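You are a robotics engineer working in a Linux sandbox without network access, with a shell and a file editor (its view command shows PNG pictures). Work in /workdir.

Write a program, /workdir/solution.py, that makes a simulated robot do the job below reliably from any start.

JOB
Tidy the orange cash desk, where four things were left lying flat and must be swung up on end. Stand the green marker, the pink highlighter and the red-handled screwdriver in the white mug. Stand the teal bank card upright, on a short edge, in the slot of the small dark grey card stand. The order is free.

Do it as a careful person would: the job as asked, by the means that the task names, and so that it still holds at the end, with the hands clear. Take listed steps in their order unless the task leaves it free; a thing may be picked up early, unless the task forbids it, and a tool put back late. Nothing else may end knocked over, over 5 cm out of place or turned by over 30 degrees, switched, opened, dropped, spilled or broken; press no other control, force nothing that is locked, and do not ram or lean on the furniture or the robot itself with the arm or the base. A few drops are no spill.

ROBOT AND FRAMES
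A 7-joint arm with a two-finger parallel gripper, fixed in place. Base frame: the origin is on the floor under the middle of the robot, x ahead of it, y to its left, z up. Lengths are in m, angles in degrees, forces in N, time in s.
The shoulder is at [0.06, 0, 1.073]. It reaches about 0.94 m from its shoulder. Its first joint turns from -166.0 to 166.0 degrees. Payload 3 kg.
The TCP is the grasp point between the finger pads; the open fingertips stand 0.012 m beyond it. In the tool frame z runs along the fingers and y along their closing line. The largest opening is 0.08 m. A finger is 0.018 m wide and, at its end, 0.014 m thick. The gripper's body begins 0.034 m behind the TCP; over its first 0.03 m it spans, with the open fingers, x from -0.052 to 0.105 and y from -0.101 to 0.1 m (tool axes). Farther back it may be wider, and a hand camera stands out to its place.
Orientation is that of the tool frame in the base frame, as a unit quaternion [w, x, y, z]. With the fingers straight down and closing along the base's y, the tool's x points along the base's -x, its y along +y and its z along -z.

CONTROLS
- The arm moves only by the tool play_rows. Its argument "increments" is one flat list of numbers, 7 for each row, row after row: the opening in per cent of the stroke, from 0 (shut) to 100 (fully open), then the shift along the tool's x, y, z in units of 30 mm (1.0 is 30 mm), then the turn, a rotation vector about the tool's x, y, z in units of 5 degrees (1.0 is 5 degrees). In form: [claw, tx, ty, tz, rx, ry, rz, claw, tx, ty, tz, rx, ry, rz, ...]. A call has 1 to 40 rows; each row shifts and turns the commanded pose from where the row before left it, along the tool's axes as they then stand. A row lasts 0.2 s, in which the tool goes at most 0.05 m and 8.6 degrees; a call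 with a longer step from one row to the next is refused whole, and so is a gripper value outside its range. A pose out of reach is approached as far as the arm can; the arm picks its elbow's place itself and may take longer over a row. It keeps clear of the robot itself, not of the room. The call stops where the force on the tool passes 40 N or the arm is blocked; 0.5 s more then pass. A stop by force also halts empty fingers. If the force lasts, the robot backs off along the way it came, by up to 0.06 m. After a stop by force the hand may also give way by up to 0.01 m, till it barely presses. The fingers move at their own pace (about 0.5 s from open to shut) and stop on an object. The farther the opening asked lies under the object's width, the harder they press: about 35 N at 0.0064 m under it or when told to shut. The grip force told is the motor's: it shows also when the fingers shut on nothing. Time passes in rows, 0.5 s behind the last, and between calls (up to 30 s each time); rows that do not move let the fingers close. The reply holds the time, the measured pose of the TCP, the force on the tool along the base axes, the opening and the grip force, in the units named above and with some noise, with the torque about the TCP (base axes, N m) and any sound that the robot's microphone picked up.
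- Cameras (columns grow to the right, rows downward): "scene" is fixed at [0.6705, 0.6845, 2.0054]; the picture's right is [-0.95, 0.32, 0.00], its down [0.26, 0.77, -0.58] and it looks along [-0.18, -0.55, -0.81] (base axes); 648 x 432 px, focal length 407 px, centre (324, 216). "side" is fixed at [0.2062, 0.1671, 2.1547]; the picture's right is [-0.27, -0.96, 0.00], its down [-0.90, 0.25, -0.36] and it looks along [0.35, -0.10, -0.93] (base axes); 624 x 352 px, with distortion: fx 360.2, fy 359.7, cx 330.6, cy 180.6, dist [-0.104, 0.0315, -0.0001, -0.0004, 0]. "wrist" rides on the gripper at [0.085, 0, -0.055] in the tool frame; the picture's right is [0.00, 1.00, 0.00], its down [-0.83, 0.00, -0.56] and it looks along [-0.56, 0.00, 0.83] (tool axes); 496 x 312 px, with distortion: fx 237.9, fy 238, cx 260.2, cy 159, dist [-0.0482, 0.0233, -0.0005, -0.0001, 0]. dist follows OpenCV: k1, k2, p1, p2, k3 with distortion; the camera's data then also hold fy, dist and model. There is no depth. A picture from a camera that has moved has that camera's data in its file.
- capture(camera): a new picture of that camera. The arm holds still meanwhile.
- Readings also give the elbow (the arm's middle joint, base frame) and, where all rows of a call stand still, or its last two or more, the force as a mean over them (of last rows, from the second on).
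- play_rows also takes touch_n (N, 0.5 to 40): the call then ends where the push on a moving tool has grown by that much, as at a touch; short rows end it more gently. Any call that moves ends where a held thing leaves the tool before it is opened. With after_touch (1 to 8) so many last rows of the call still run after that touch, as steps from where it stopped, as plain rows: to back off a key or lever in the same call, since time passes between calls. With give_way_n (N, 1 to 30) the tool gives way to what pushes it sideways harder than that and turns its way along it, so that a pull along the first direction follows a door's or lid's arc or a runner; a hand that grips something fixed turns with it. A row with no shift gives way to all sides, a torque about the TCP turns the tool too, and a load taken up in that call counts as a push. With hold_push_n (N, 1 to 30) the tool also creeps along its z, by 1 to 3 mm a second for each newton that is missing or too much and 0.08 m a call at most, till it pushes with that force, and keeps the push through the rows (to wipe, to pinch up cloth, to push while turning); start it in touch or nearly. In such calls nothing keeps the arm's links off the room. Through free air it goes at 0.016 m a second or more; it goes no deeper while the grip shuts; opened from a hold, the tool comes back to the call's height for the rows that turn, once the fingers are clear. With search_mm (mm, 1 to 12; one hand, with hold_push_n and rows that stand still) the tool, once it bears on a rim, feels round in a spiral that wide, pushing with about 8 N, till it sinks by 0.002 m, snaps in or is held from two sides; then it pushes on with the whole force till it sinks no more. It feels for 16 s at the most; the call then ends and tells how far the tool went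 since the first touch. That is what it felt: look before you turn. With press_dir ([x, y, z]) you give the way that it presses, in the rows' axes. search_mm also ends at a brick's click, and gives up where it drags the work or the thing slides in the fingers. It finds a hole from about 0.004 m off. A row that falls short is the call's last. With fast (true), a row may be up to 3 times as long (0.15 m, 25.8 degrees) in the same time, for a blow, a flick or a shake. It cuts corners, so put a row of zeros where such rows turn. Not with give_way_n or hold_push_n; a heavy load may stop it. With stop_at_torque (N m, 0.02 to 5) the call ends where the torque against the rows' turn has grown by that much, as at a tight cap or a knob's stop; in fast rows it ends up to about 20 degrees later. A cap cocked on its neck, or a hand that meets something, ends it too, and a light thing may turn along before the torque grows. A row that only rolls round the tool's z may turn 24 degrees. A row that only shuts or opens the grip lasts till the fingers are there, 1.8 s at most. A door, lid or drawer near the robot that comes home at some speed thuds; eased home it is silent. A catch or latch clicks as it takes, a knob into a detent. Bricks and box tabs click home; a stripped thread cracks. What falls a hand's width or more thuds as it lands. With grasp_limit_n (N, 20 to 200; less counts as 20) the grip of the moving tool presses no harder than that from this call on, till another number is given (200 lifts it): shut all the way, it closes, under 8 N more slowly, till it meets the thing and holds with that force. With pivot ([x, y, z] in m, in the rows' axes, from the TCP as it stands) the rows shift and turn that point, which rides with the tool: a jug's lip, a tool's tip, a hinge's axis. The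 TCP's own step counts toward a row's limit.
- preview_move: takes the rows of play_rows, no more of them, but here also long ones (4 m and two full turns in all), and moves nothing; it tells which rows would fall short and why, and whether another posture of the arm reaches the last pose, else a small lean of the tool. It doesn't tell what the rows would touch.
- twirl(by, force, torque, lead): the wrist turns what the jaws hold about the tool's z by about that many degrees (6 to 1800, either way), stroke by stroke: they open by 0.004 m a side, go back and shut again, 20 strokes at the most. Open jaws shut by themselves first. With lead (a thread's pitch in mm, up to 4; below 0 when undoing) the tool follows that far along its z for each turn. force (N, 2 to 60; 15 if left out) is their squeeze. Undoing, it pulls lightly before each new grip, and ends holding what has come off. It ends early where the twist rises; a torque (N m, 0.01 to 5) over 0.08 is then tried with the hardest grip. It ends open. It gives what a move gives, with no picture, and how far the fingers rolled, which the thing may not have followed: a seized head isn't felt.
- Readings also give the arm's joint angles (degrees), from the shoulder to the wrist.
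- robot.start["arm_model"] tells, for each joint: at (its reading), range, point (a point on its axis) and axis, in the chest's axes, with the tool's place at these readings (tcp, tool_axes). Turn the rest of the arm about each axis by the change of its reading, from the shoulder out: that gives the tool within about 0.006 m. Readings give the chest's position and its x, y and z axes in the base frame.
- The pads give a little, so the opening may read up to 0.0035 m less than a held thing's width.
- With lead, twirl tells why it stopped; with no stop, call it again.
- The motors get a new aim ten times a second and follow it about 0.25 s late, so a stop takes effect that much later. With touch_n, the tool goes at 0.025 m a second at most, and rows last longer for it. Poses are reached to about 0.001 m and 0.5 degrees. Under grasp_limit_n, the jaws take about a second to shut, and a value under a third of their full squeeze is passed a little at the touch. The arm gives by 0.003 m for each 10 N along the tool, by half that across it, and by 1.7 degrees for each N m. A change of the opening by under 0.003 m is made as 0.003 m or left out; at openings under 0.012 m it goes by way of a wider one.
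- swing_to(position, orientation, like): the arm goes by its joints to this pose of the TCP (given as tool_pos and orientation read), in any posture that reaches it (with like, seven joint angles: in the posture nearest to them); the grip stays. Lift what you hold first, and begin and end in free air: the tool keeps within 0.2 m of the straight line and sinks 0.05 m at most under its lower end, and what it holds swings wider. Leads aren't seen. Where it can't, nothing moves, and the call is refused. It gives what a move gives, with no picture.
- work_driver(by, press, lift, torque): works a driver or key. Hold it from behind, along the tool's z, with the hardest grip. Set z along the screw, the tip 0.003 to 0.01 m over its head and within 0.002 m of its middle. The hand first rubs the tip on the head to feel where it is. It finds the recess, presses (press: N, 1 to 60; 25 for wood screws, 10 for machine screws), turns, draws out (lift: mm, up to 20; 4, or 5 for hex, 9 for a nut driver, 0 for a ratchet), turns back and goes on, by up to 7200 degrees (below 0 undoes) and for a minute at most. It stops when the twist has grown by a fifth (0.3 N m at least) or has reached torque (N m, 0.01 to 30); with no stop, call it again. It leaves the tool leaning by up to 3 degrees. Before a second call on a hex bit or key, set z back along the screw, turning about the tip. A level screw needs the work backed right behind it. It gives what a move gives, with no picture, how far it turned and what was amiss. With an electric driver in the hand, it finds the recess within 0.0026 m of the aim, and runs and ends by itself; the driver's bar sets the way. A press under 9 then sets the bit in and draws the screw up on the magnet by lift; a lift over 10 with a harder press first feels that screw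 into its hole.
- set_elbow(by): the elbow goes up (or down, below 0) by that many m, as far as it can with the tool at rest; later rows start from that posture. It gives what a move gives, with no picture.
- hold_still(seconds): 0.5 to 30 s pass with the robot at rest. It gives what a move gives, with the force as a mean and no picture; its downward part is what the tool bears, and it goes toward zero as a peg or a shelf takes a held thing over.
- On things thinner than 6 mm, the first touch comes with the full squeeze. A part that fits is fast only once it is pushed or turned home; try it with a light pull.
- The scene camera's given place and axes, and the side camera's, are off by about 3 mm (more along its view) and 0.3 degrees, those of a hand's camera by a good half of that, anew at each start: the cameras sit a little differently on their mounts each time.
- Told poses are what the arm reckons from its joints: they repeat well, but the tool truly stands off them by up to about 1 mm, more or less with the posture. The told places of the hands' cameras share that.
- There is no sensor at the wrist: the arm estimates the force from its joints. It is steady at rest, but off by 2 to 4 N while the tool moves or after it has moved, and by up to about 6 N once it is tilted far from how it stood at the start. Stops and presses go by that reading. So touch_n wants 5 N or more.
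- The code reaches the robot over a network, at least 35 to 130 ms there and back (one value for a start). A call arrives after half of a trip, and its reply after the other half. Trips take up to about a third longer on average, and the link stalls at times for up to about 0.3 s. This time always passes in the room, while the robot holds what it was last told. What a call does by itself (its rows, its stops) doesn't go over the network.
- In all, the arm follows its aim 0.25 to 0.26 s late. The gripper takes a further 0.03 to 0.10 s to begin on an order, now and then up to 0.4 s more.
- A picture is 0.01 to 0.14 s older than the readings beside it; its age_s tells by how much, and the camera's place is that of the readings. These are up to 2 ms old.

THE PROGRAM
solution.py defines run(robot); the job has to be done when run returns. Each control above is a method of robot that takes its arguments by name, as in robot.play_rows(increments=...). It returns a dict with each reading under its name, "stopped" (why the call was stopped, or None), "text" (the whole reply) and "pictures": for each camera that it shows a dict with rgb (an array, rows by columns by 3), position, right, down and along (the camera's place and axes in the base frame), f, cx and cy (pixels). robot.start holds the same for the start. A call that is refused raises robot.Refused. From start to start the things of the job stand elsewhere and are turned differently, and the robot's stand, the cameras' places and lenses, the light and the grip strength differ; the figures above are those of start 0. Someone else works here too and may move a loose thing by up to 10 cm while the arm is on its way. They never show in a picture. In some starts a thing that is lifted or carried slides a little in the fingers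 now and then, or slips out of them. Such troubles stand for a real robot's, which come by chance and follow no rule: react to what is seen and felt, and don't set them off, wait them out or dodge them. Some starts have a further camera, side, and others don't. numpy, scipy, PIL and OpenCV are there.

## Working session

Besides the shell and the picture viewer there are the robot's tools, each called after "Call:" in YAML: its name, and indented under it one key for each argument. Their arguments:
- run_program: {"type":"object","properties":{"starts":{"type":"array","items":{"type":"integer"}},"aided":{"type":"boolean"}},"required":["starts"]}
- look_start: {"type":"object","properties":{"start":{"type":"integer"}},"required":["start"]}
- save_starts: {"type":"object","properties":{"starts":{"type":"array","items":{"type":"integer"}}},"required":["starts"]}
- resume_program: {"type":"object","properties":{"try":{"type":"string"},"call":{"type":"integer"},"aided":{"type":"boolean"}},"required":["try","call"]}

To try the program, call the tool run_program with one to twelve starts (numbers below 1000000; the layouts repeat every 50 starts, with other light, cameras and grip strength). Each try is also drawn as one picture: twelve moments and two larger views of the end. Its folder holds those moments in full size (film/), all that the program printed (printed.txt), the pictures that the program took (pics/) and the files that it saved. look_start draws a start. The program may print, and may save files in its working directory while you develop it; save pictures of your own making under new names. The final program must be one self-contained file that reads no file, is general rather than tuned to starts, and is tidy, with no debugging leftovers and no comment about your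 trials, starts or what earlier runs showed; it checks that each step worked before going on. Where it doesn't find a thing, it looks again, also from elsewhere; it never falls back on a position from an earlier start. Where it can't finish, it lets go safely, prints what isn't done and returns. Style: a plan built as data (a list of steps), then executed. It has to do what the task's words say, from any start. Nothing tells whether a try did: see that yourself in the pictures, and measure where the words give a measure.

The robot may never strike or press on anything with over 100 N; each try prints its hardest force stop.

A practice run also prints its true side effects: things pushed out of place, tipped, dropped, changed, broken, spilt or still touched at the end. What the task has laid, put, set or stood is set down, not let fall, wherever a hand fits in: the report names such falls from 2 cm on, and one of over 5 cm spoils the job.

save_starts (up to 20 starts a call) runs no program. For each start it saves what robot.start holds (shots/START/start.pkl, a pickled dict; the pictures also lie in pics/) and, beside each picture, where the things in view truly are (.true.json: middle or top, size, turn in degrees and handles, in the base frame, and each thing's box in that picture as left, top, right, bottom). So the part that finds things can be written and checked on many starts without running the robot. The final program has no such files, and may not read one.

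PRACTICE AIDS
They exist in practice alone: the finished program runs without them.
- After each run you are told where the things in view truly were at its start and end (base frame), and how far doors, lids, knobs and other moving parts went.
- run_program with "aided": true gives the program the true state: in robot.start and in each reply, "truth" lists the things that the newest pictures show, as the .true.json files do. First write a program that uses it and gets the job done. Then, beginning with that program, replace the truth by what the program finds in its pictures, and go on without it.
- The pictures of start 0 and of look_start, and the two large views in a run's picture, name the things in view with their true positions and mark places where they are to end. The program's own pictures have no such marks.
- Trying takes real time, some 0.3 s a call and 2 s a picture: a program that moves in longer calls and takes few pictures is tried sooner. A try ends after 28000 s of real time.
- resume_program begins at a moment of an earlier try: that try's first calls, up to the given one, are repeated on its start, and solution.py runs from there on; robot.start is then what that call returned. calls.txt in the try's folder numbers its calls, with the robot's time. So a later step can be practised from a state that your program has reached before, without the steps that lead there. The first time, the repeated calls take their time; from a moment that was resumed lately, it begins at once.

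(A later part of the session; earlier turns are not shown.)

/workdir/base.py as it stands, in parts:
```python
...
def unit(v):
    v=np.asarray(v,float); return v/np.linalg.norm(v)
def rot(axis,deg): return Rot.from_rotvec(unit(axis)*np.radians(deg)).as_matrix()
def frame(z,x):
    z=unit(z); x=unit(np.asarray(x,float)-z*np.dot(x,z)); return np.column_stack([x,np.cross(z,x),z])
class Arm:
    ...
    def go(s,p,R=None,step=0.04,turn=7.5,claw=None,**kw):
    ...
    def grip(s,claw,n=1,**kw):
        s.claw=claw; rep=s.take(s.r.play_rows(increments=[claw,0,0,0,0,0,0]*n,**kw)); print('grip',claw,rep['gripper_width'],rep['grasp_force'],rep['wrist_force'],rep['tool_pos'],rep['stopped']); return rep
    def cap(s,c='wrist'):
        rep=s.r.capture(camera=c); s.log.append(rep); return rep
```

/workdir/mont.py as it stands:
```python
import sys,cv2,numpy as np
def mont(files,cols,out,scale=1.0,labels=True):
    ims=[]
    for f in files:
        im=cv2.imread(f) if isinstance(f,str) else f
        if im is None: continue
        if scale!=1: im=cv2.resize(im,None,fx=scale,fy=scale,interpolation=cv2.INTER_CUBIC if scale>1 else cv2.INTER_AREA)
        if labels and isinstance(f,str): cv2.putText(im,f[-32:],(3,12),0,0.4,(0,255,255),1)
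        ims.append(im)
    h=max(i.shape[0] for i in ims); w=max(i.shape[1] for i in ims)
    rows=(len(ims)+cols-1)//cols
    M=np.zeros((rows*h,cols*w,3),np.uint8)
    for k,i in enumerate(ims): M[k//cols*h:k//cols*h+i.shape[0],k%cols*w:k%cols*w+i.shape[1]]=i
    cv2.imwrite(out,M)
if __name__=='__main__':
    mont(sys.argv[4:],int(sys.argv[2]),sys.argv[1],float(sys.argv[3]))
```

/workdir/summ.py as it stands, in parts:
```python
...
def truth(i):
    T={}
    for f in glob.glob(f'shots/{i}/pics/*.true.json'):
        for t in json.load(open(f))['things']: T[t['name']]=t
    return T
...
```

View /workdir/v/a.png

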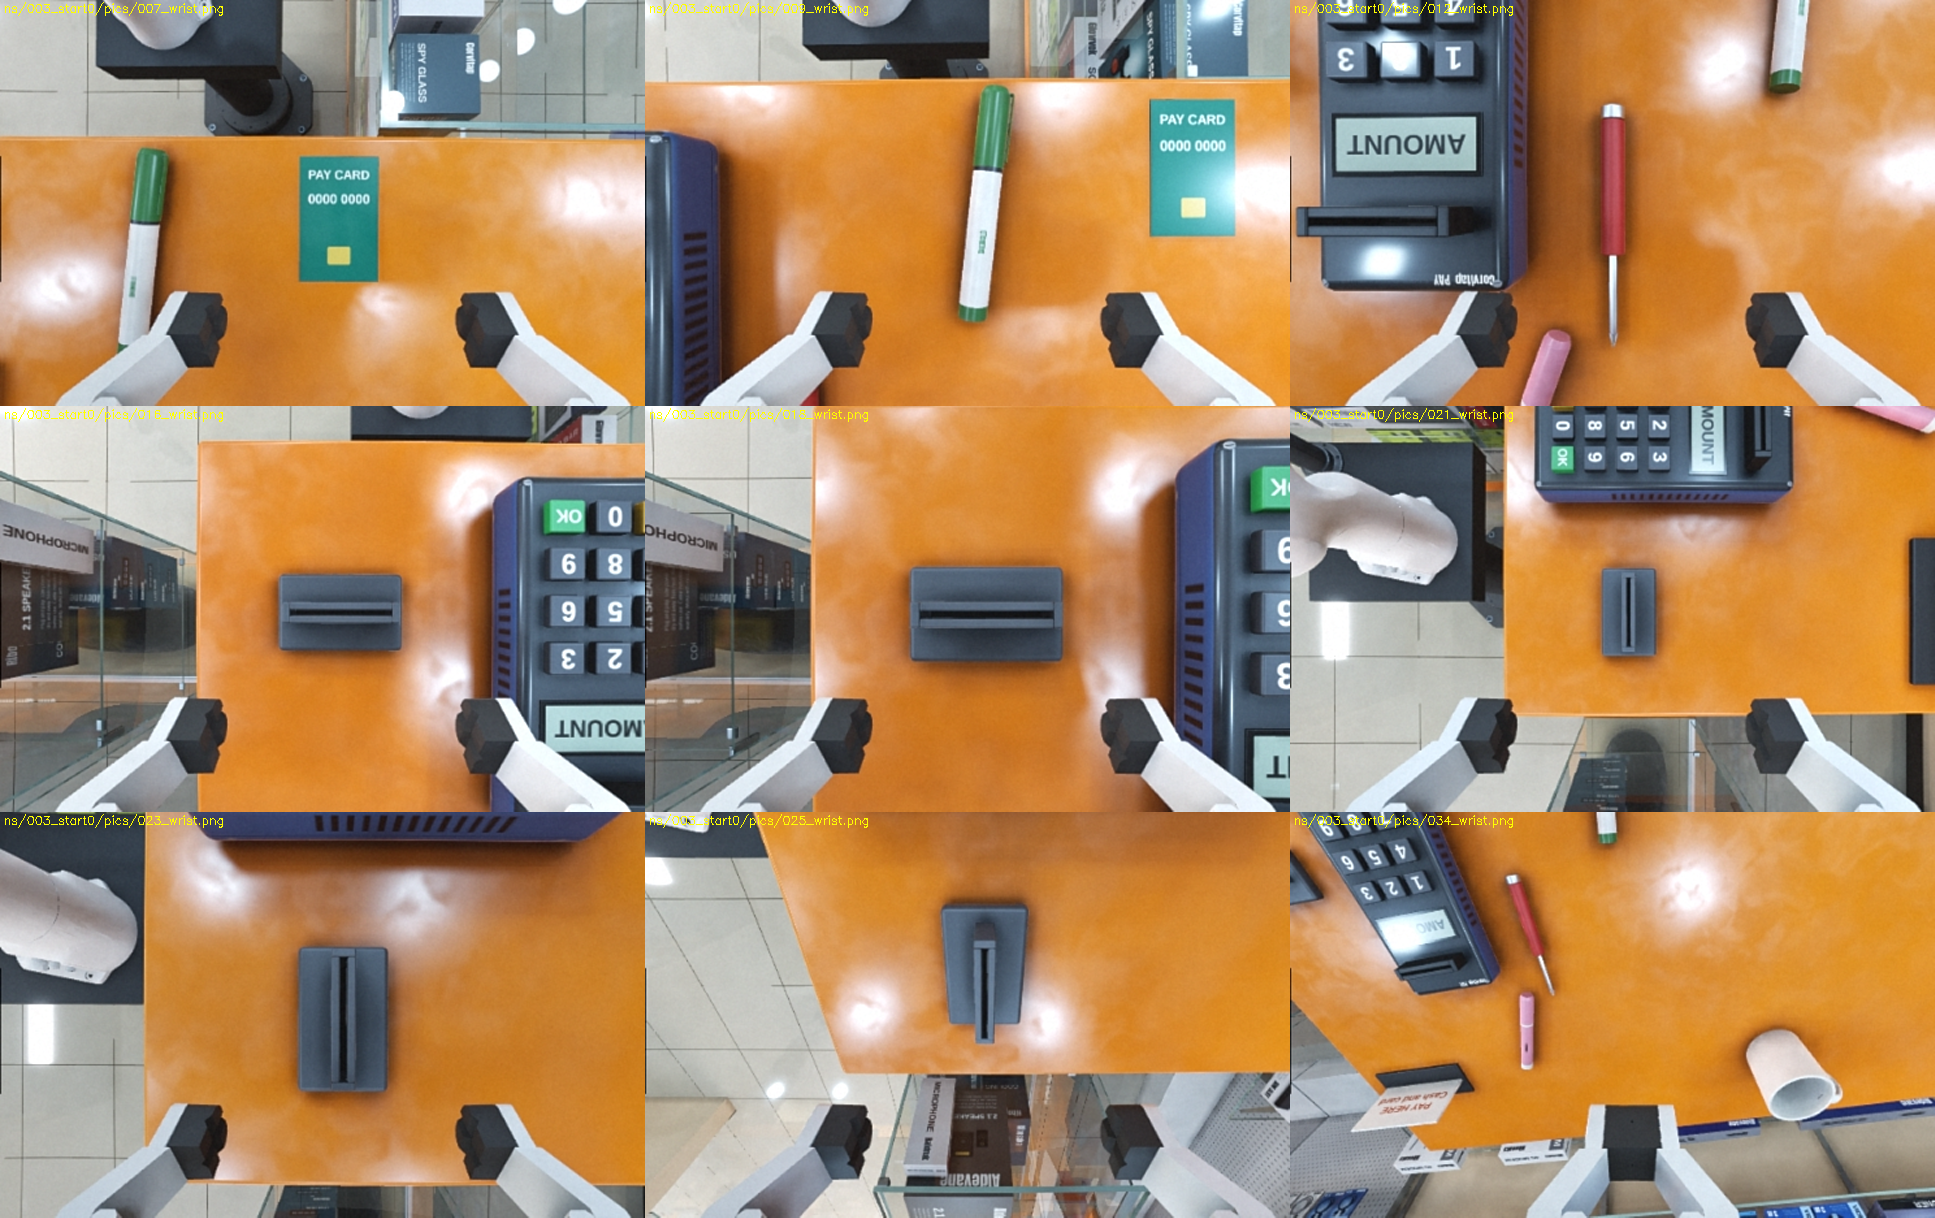

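```bash
cd /workdir && cat > camlib.py <<'E'
import numpy as np, cv2, json
def load(f):
    p=json.load(open(f.replace('.png','.json'))); p['rgb']=cv2.imread(f)[:,:,::-1].copy(); return p
class Cam:
    def __init__(s,p):
        s.rgb=p['rgb']; s.o=np.array(p['position'],float); s.A=np.array([p['right'],p['down'],p['along']],float)
        s.f=np.array([p['f'],p.get('fy',p['f'])]); s.c=np.array([p['cx'],p['cy']]); s.d=np.array(p.get('dist',np.zeros(5)),float)
    def proj(s,P):
        X=(np.asarray(P,float)-s.o)@s.A.T; x=X[...,0]/X[...,2]; y=X[...,1]/X[...,2]; r=x*x+y*y; k1,k2,p1,p2,k3=s.d
        g=1+k1*r+k2*r*r+k3*r**3
        return np.stack([x*g+2*p1*x*y+p2*(r+2*x*x),y*g+p1*(r+2*y*y)+2*p2*x*y],-1)*s.f+s.c
    def ray(s,uv):
        K=np.array([[s.f[0],0,s.c[0]],[0,s.f[1],s.c[1]],[0,0,1]]); n=cv2.undistortPoints(np.asarray(uv,float).reshape(-1,1,2),K,s.d).reshape(-1,2)
        return np.c_[n,np.ones(len(n))]@s.A
    def hit(s,uv,z):
        d=s.ray(uv); return s.o+d*((z-s.o[2])/d[:,2:])
    def ortho(s,c,half,res,z,u=(1,0,0),v=(0,1,0)):
        a=np.arange(-half[0],half[0]+res/2,res); b=np.arange(-half[1],half[1]+res/2,res)
        P=np.array([c[0],c[1],z])+a[None,:,None]*np.array(u)+b[:,None,None]*np.array(v)
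        uv=s.proj(P).astype(np.float32); return cv2.remap(s.rgb,uv[...,0],uv[...,1],cv2.INTER_CUBIC)
E
python3 - <<'E'
from camlib import *; from mont import mont
ims=[]
for n in (18,23,25,16):
    C=Cam(load(f'runs/003_start0/pics/{n:03d}_wrist.png'))
    im=C.ortho((0.5,-0.155),(0.055,0.035),0.000125,1.152,u=(0,1,0),v=(1,0,0))[:,:,::-1].astype(float)
    im=np.clip(im*2.0,0,255).astype(np.uint8)
    for x in range(0,881,40): cv2.line(im,(x,0),(x,8),(255,255,255))
    for y in range(0,561,40): cv2.line(im,(0,y),(8,y),(255,255,255))
    cv2.drawMarker(im,(440,280),(0,0,255),0,8)
    ims.append(im)
mont(ims,2,'v/a.png')
E
```

```text
(no output)
```

View /workdir/v/a.png

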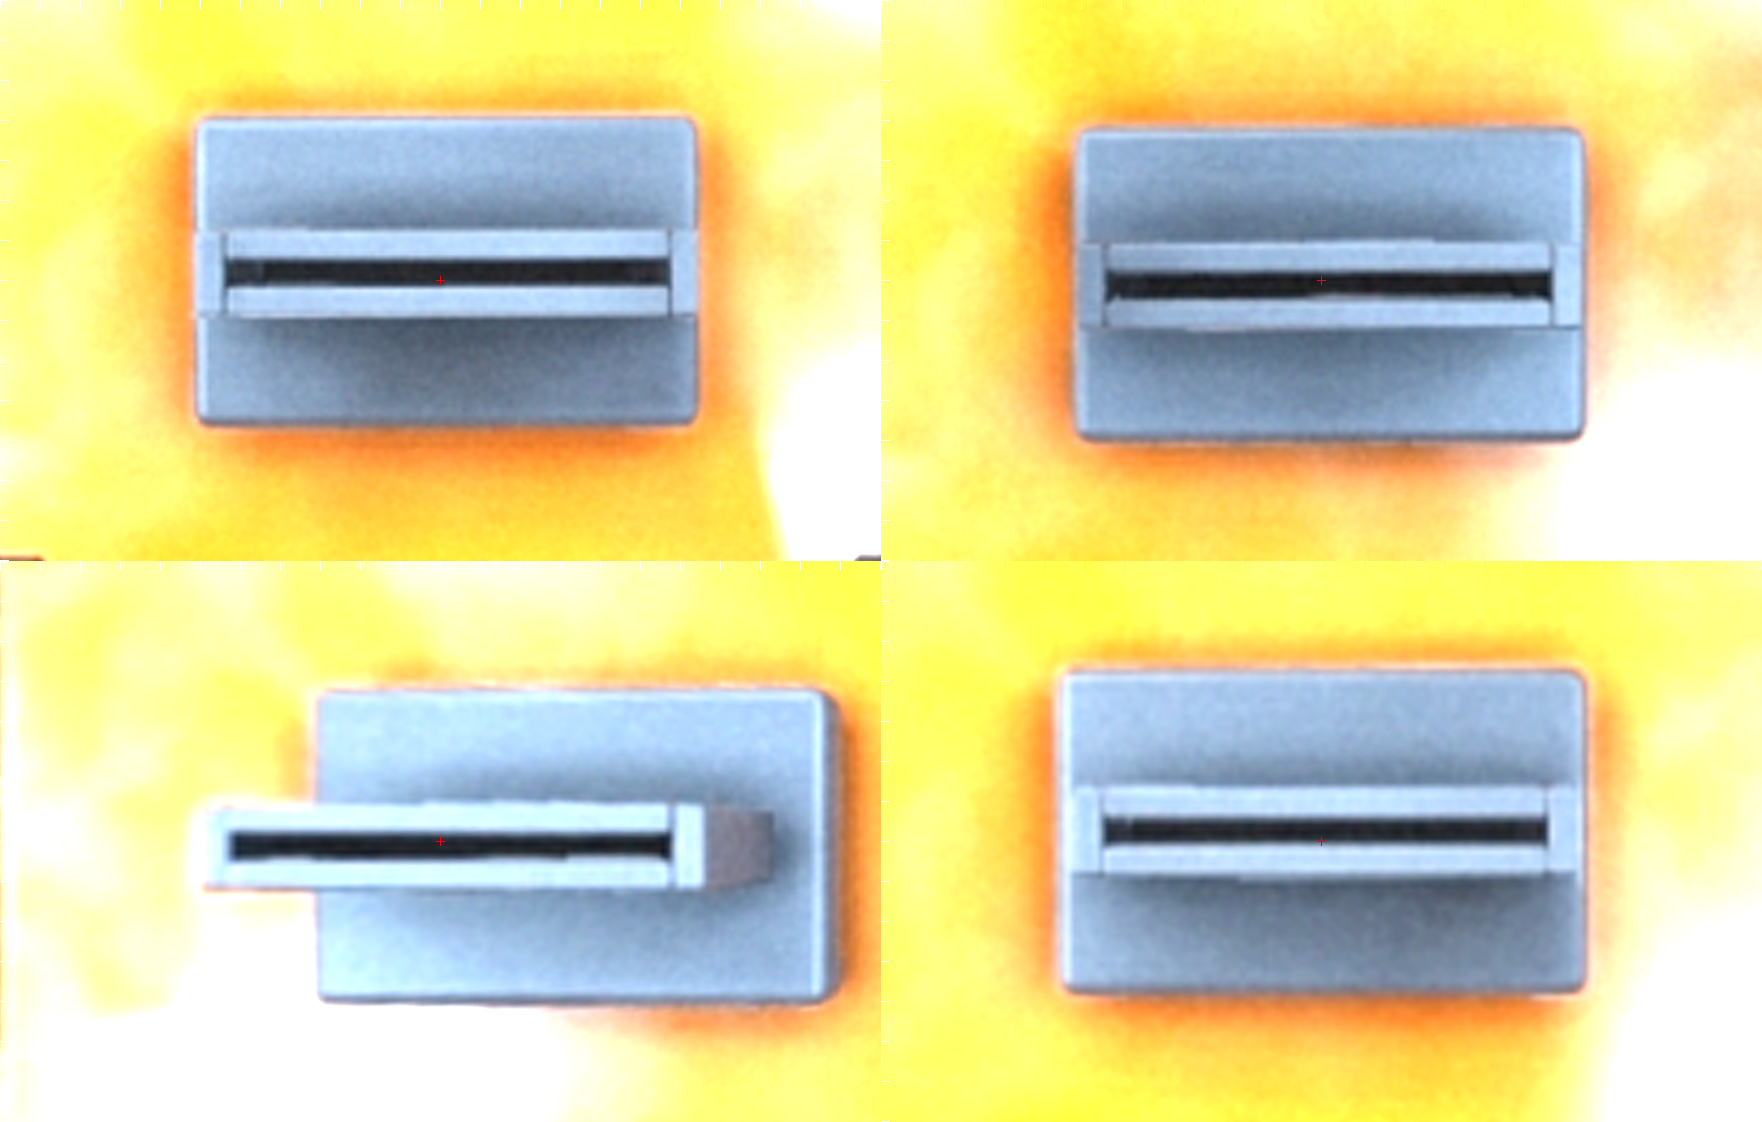

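```bash
cd /workdir && python3 - <<'E'
from base import *
import pickle
log=pickle.load(open('runs/003_start0/log.pkl','rb'))
m=log[0]['arm_model']
def fk(m,q):
    R=np.eye(3); t=np.zeros(3); pts=[];ax=[]
    for i in range(7):
        p=np.array(m['point'][i]); a=np.array(m['axis'][i]); pts.append(R@p+t); ax.append(R@a)
        Ri=rot(a,q[i]-m['at'][i]); t=t+R@(p-Ri@p); R=R@Ri
    return R@m['tcp']+t, R@np.array(m['tool_axes']).T, np.array(pts), np.array(ax)
np.set_printoptions(suppress=True,precision=4)
for r in log:
    if 'joint angles' in r:
        p,R,pts,ax=fk(m,r['joint angles']); Rm=Rot.from_quat(r['orientation'],scalar_first=True).as_matrix()
        print(((p+r['chest position']-r['tool_pos'])*1000).round(1),np.degrees(Rot.from_matrix(R.T@Rm).as_rotvec()).round(2),(pts[3]+r['chest position']-r['elbow']).round(3))
for i in (0,1,5):
    m=pickle.load(open(f'shots/{i}/start.pkl','rb'))['arm_model']
    print(*fk(m,[0]*7),m['range'],sep='\n')
print(log[-3] if 0 else '')
E
python3 mont.py v/a.png 3 1 shots/{16,19,12,15,22,25,27,31,33}/pics/000_scene.png
```

```text
[-0.2  0.1 -0.2] [-0.04 -0.03 -0.01] [0.    0.    0.001]
[-0.   0.2 -0.1] [ 0.01 -0.01  0.08] [0.001 0.    0.   ]
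[-0.1  0.3  0.5] [0.1  0.19 0.14] [-0. -0.  0.]
[ 0.7 -0.5 -0.1] [ 0.02  0.02 -0.12] [ 0.001 -0.     0.   ]
[-0.1  0.7 -0.3] [ 0.02 -0.08 -0.04] [ 0.001  0.    -0.001]
[ 0.2  0.2 -0.3] [ 0.05 -0.06 -0.07] [-0.     0.    -0.001]
[0.4 0.3 0.5] [ 0.01  0.08 -0.03] [ 0.001 -0.    -0.   ]
[0.5 0.4 0.2] [-0.    0.12 -0.02] [0.    0.001 0.   ]
[0.3 0.3 0.1] [-0.01 -0.03 -0.02] [ 0.    -0.    -0.001]
[0.1 0.3 0.3] [-0.04 -0.   -0.01] [-0. -0.  0.]
[ 0.4  0.1 -0.2] [-0.06 -0.04  0.04] [0.001 0.001 0.   ]
[-0.  -0.4 -0.2] [-0.   -0.12 -0.05] [ 0.  0. -0.]
[0.5 0.  0.1] [ 0.03 -0.   -0.07] [0. 0. 0.]
[-0.   0.2  0.2] [-0.01  0.    0.01] [0. 0. 0.]
[-0.   0.2  0.3] [ 0.11 -0.01  0.01] [0. 0. 0.]
[-0.0282  0.      0.9071]
[[ 1.     -0.0001 -0.0001]
 [ 0.0001  1.     -0.    ]
 [ 0.0001  0.      1.    ]]
[[ 0.06    0.      0.    ]
 [ 0.06    0.      0.    ]
 [ 0.06   -0.      0.316 ]
 [ 0.1425  0.      0.316 ]
 [ 0.0599  0.      0.7   ]
 [ 0.0599  0.      0.7   ]
 [-0.0281  0.      0.8071]]
[[ 0.      0.      1.    ]
 [ 0.0001  1.      0.    ]
 [-0.0001  0.      1.    ]
 [ 0.      1.      0.    ]
 [-0.0002  0.      1.    ]
 [-0.      1.      0.    ]
 [-0.0001 -0.      1.    ]]
[[-164.0, 164.0], [-99.0, 99.0], [-164.0, 164.0], [6.0, 174.0], [-164.0, 164.0], [-33.0, 179.0], [-209.0, 119.0]]
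[-0.0281  0.0001  0.907 ]
[[ 1.      0.0001  0.    ]
 [-0.0001  1.      0.    ]
 [-0.     -0.      1.    ]]
[[ 0.06    0.      0.    ]
 [ 0.06    0.      0.    ]
 [ 0.0601  0.      0.316 ]
 [ 0.1425 -0.      0.316 ]
 [ 0.0599  0.      0.7   ]
 [ 0.0599  0.      0.7   ]
 [-0.0281  0.      0.807 ]]
[[ 0.      0.      1.    ]
 [ 0.      1.      0.    ]
 [ 0.0001  0.      1.    ]
 [ 0.0001  1.      0.    ]
 [-0.      0.      1.    ]
 [ 0.0001  1.     -0.    ]
 [ 0.      0.      1.    ]]
[[-164.0, 164.0], [-99.0, 99.0], [-164.0, 164.0], [6.0, 174.0], [-164.0, 164.0], [-33.0, 179.0], [-209.0, 119.0]]
[-0.0279  0.      0.907 ]
[[ 1.     -0.      0.0002]
 [ 0.      1.     -0.0001]
 [-0.0002  0.0001  1.    ]]
[[ 0.06    0.      0.    ]
 [ 0.06    0.      0.    ]
 [ 0.06   -0.      0.316 ]
 [ 0.1425 -0.      0.316 ]
 [ 0.0601 -0.      0.7   ]
 [ 0.0601 -0.      0.7   ]
 [-0.0278 -0.      0.807 ]]
[[ 0.      0.      1.    ]
 [-0.      1.      0.    ]
 [ 0.      0.      1.0001]
 [-0.0001  1.      0.    ]
 [ 0.0002 -0.0001  1.    ]
 [-0.      1.      0.    ]
 [ 0.0002 -0.0001  1.    ]]
[[-164.0, 164.0], [-99.0, 99.0], [-164.0, 164.0], [6.0, 174.0], [-164.0, 164.0], [-33.0, 179.0], [-209.0, 119.0]]
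```

View /workdir/v/a.png

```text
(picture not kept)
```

```bash
cd /workdir && ls && cat > deskf.py <<'E'
from camlib import *; from summ import truth
def deskframe(i):
    w=truth(i)['payment card stand first well']; a=np.radians(w['yaw']+90)
    return np.array([*w['top'][:2],0]),np.array([np.cos(a),np.sin(a),0]),np.array([-np.sin(a),np.cos(a),0])
E
python3 - <<'E'
from deskf import *; from mont import mont
cams=[(i,Cam(load(f'shots/{i}/pics/000_{c}.png'))) for i in range(40) for c in ('scene','side')]
out=[]
def stack(z,xs,ys):
    S=[]
    for i,C in cams:
        o,u,v=deskframe(i)
        P=o+xs[:,None,None]*u+ys[None,:,None]*v+np.array([0,0,z])
        uv=C.proj(P).astype(np.float32); im=cv2.remap(C.rgb,uv[...,0],uv[...,1],cv2.INTER_LINEAR).astype(np.float16)
        bad=(uv[...,0]<0)|(uv[...,1]<0)|(uv[...,0]>C.rgb.shape[1]-1)|(uv[...,1]>C.rgb.shape[0]-1)
        im[bad]=np.nan; S.append(im)
    return np.nan_to_num(np.nanmean(np.array(S,np.float32),0)).astype(np.uint8)[:,:,::-1].copy()
for z in (0.90,0.95,1.0,1.05):
    im=stack(z,np.arange(-0.6,0.0,0.002),np.arange(0.35,1.05,0.002)); im=cv2.resize(im,None,fx=2,fy=2); cv2.putText(im,str(z),(5,20),0,0.7,(0,0,255),2); out.append(im)
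mont(out,2,'v/a.png')
im=stack(1.11,np.arange(-0.3,0.6,0.0025),np.arange(-0.3,1.1,0.0025)); cv2.imwrite('v/b.png',cv2.resize(im,None,fx=2.5,fy=2.5))
E
```

```text
base.py
camlib.py
e1.py
mont.py
pics
runs
shots
solution.py
start0
summ.py
v
```

View /workdir/v/a.png

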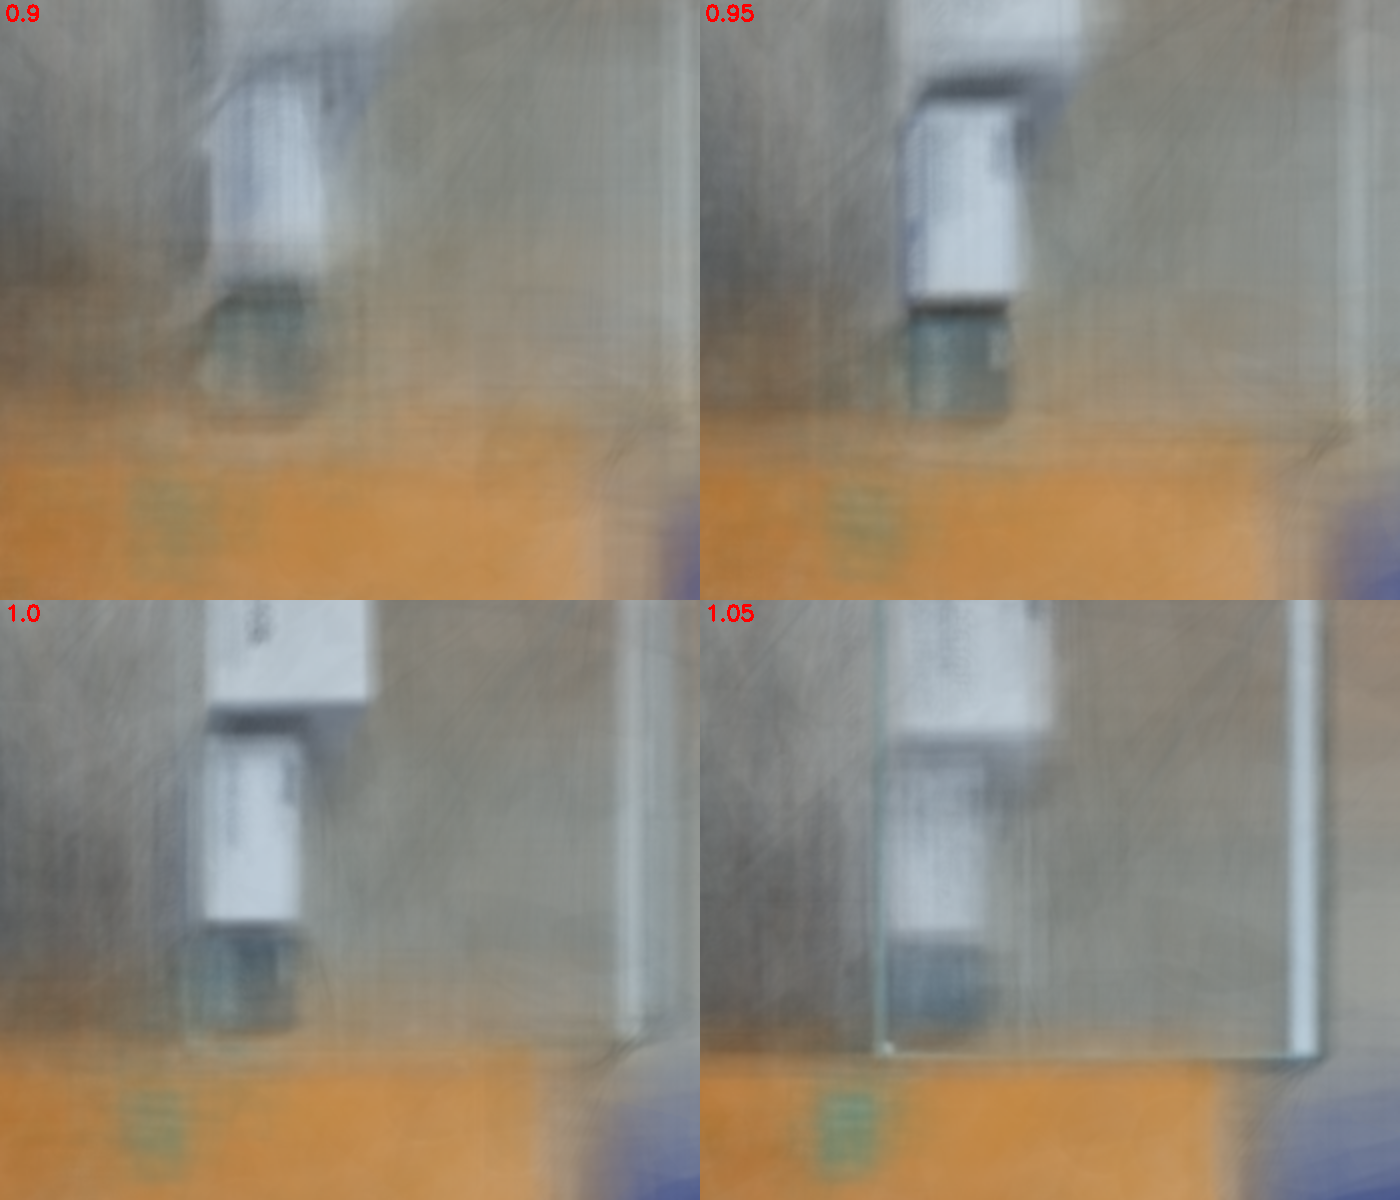

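View /workdir/v/b.png

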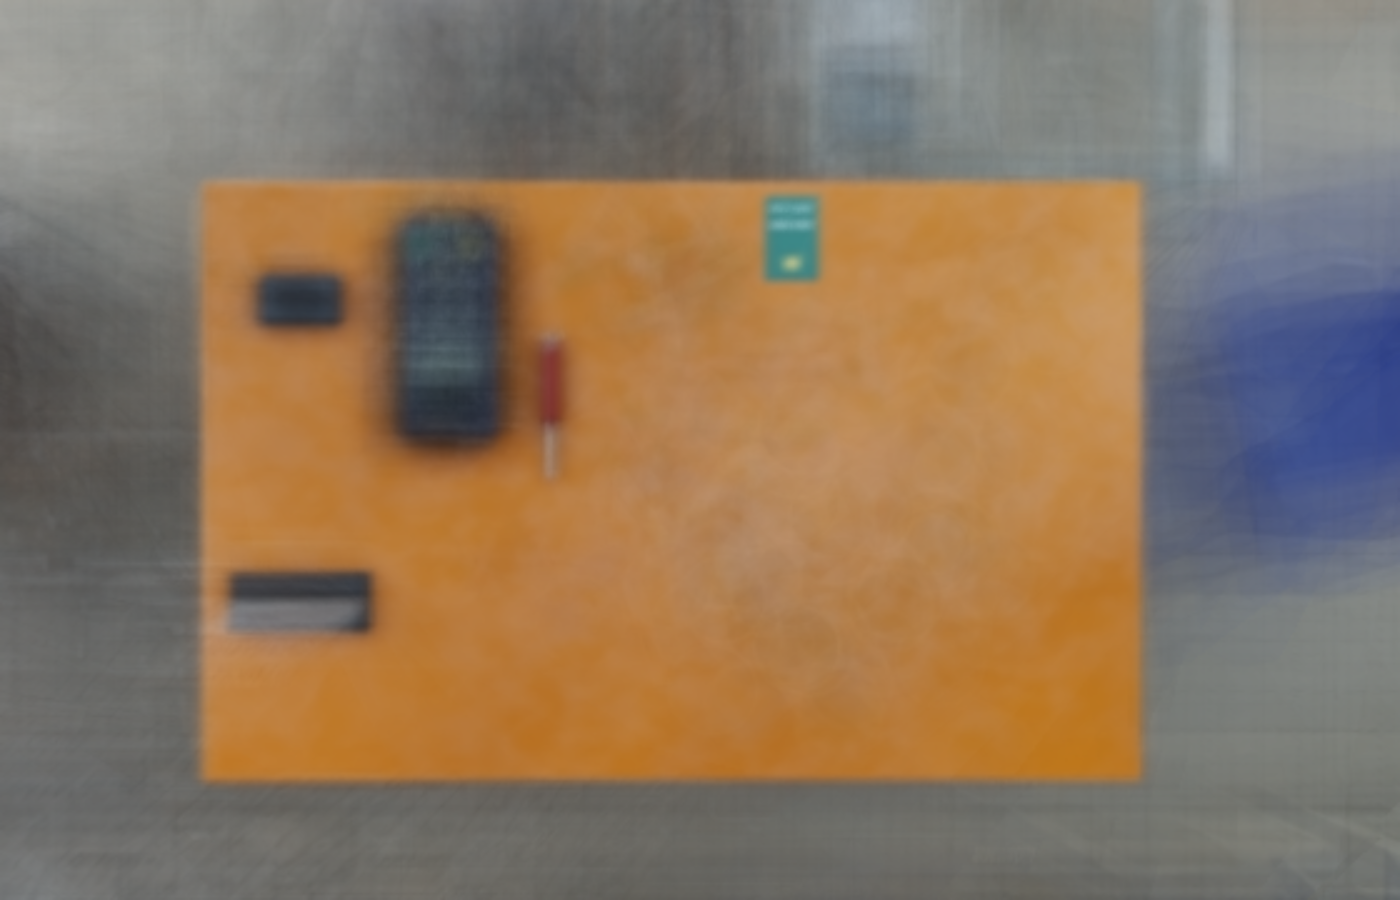

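```bash
cd /workdir && python3 - <<'E'
from deskf import *; from mont import mont
def tri(obs):
    A=np.zeros((3,3));b=np.zeros(3)
    for i,uv in obs:
        C=Cam(load(f'shots/{i}/pics/000_scene.png')); d=C.ray(uv)[0]; d/=np.linalg.norm(d); M=np.eye(3)-np.outer(d,d); A+=M; b+=M@C.o
    return np.linalg.solve(A,b)
print('pole base',tri([(7,(516,1144-864)),(8,(1103-648,1030-864)),(31,(1026-648,1082-864)),(2,(845-648,302))]))
print('head',tri([(2,(790-648,35)),(16,(545,20)),(7,(630,10))]))
ims=[]
for i in (2,7,16,9):
    C=Cam(load(f'shots/{i}/pics/000_scene.png')); im=C.rgb[:,:,::-1].copy()
    for z in np.arange(0.8,1.8,0.1):
        u=C.proj([-0.08,0.18,z]); cv2.circle(im,tuple(u.round().astype(int)),2,(0,255,255),-1); cv2.putText(im,'%.1f'%z,tuple(u.round().astype(int)),0,0.4,(0,255,0))
    ims.append(im)
ims+= [cv2.imread('runs/003_start0/pics/026_scene.png'),cv2.imread('runs/003_start0/pics/005_scene.png')]
mont(ims,2,'v/a.png',1.3)
E
```

```text
pole base [-0.17202766  0.16164316  0.73167339]
head [-0.1010553   0.17592706  1.57555   ]
```

View /workdir/v/a.png

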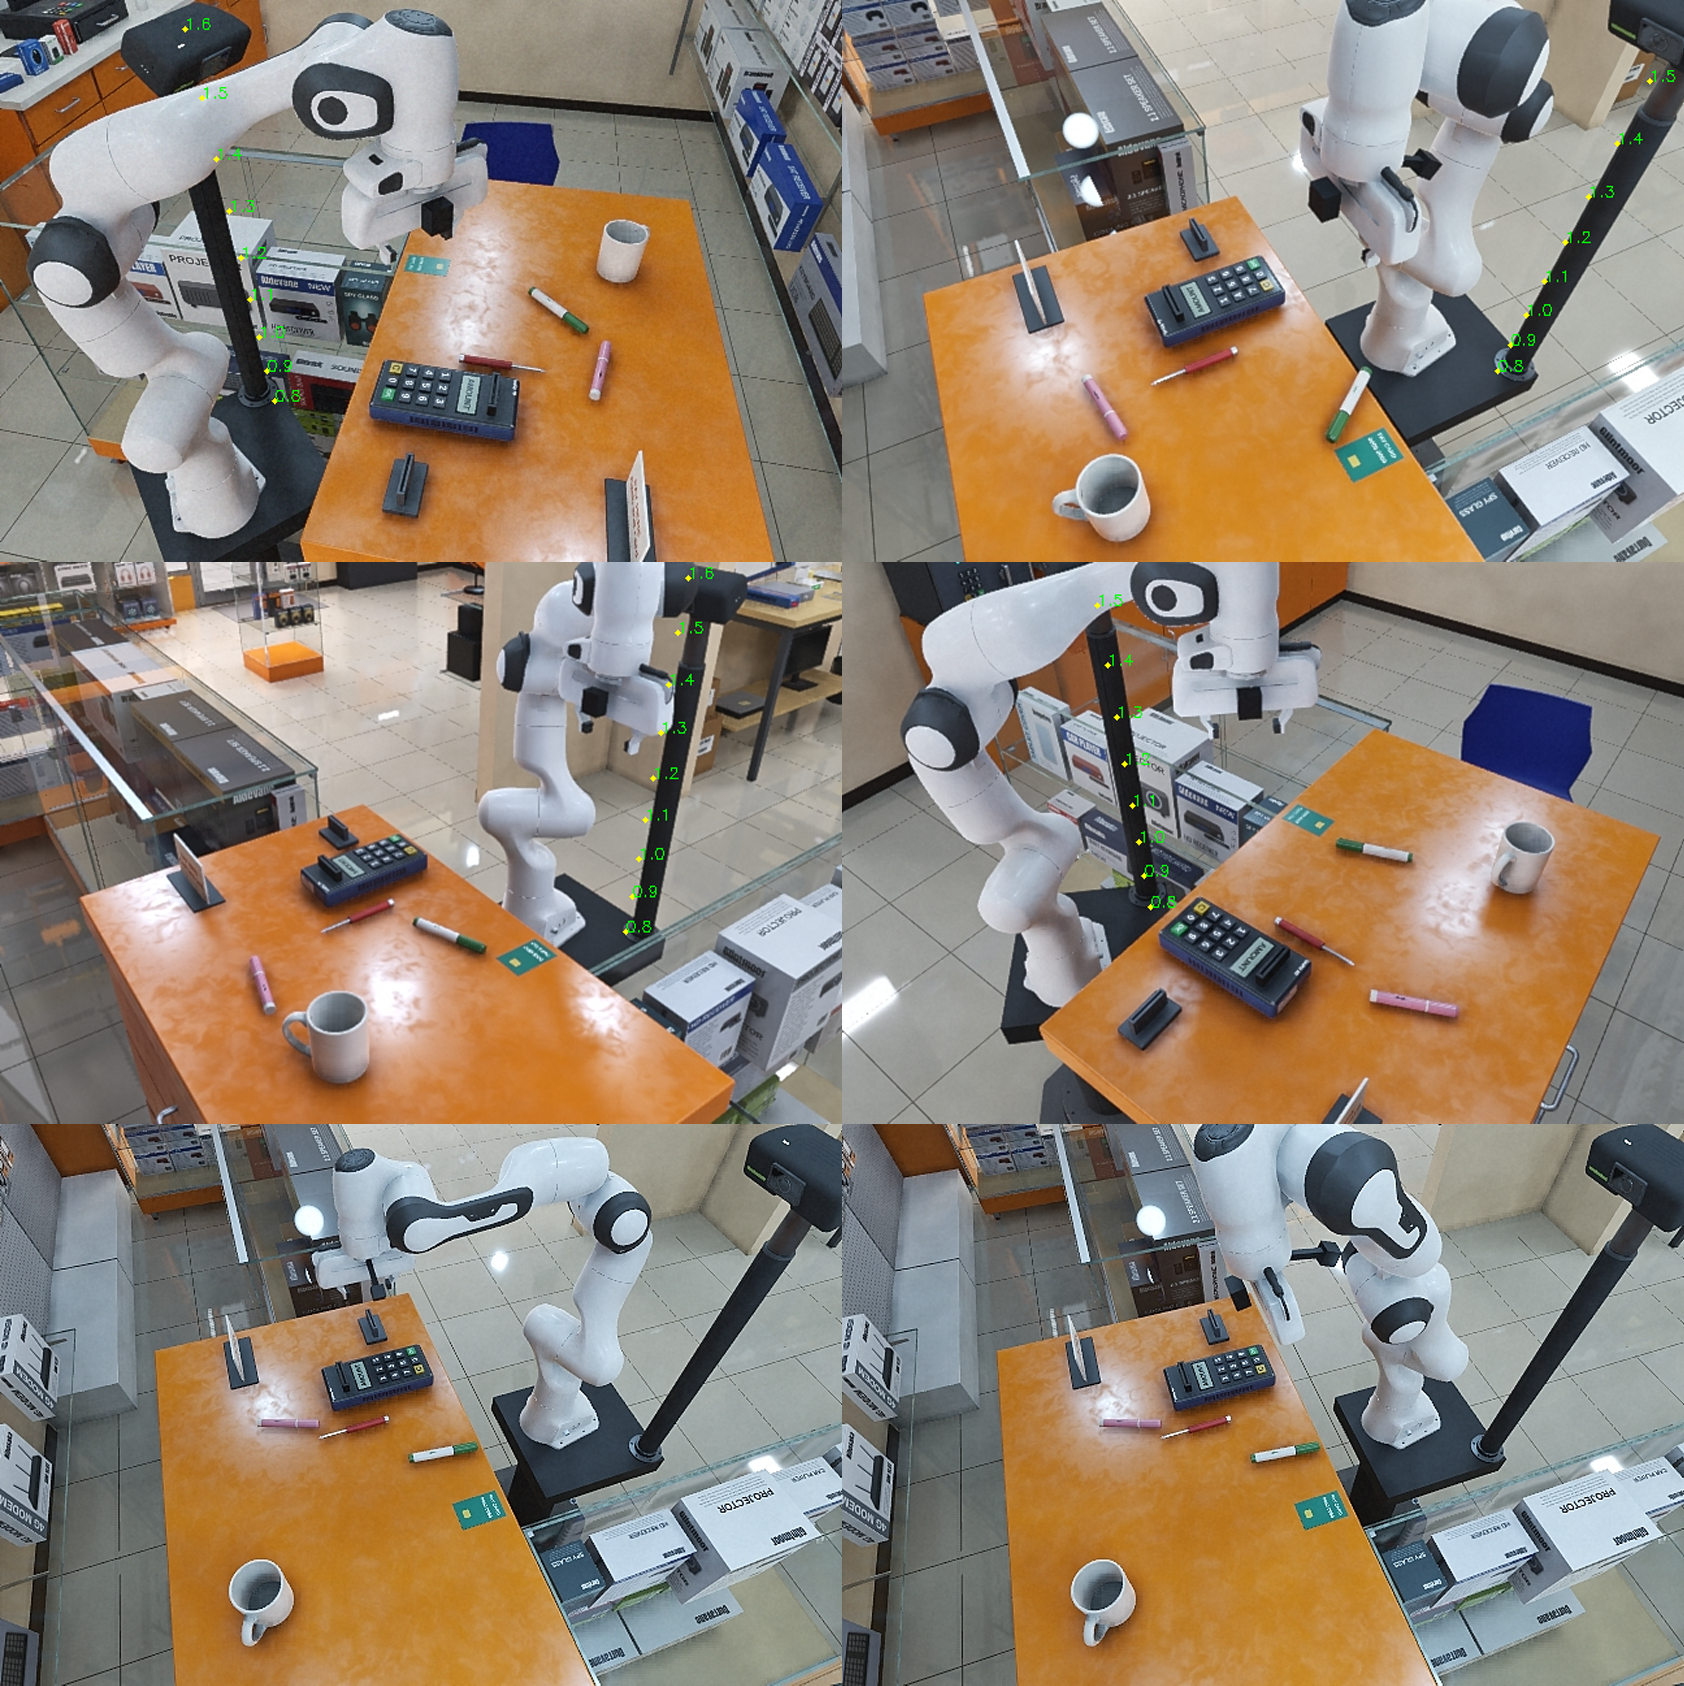

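```bash
cd /workdir && cat > kin.py <<'E'
def turns(axis,angles):
    K=np.array([[0,-axis[2],axis[1]],[axis[2],0,-axis[0]],[-axis[1],axis[0],0]]); a=np.asarray(angles)[...,None,None]
    return np.eye(3)+np.sin(a)*K+(1-np.cos(a))*(K@K)
class Kin:
    def __init__(s,start):
        m=start['arm_model']; s.at=np.radians(m['at']); s.lo,s.hi=np.radians(m['range']).T
        o=np.array(start['chest position']); s.pt=np.array(m['point'])+o; s.ax=np.array([unit(a) for a in m['axis']]); s.tcp=np.array(m['tcp'])+o; s.R=np.array(m['tool_axes']).T
    def fk(s,q):
        q=np.atleast_2d(q); n=len(q); R=np.broadcast_to(np.eye(3),(n,3,3)); p=np.broadcast_to(s.pt[0],(n,3)); P=[];A=[]
        nxt=np.vstack([s.pt[1:],s.tcp])
        for i in range(7):
            P.append(p); A.append(R@s.ax[i]); R=R@turns(s.ax[i],q[:,i]-s.at[i]); p=p+R@(nxt[i]-s.pt[i])
        return p,R@s.R,np.stack(P,1),np.stack(A,1)
    def ik(s,p,R,q,it=40,margin=0.05):
        q=np.array(np.atleast_2d(q))
        for k in range(it+1):
            pp,RR,P,A=s.fk(q); e=np.c_[p-pp,0.3*Rot.from_matrix(R@RR.transpose(0,2,1)).as_rotvec()]
            if k==it: break
            J=np.concatenate([np.cross(A,pp[:,None]-P),0.3*A],2)
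            dq=(J@np.linalg.solve(J.transpose(0,2,1)@J+1e-4*np.eye(6),e[...,None]))[...,0]
            dq*=np.minimum(1,0.4/(np.abs(dq).max(1,keepdims=True)+1e-12)); q=np.clip(q+dq,s.lo+margin,s.hi-margin)
        return q,np.linalg.norm(e,axis=1)<3e-4
E
cat > e2.py <<'E'
def run(robot):
    np.set_printoptions(suppress=True,linewidth=200)
    A=Arm(robot); K=Kin(robot.start)
    c=np.array([0.50,0.47,0]); r=unit(c-[0.06,0,0]); t=np.cross([0,0,1],r)
    D=frame([0,0,-1],-r)
    A.go([0.4,0.35,1.35],D); A.grip(0)
    def probe(R,z0,name):
        A.go(c+[0,0,1.11+z0+0.03],R); A.go(c+[0,0,1.11+z0],R)
        rep=A.go(c+[0,0,1.11],R,step=0.003,touch_n=6)
        print('PROBE',name,'height',round(A.p[2]-1.11,4),rep['wrist_force'],'moment tool',(A.R.T@rep['moment']).round(2),'down in tool',(-A.R[2]).round(3))
        A.go(c+[0,0,1.11+z0+0.05],R)
    A.go(c+[0,0,1.2],D)
    probe(D,0.025,'0')
    for a in (15,25,35,50): probe(rot(t,-a)@D,0.03+a*0.001,f'camlow{a}')
    A.go(c*0.9+[0,0,1.25],D)
    D2=rot([0,0,1],90)@D
    A.go(c*0.9+[0,0,1.25],D2)
    for a in (10,20,35,60): probe(rot(t,-a)@D2,0.03+a*0.001,f'roll{a}')
    A.go(c*0.9+[0,0,1.25],D2)
    D3=rot([0,0,1],179)@D
    A.go(c*0.9+[0,0,1.25],D3)
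    for a in (20,35,45,52,60,70): probe(rot(t,-a)@D3,0.025+a*0.0005,f'boxlow{a}')
    A.cap('scene'); A.cap('side')
E
cat base.py kin.py e2.py > solution.py
```

```text
(no output)
```

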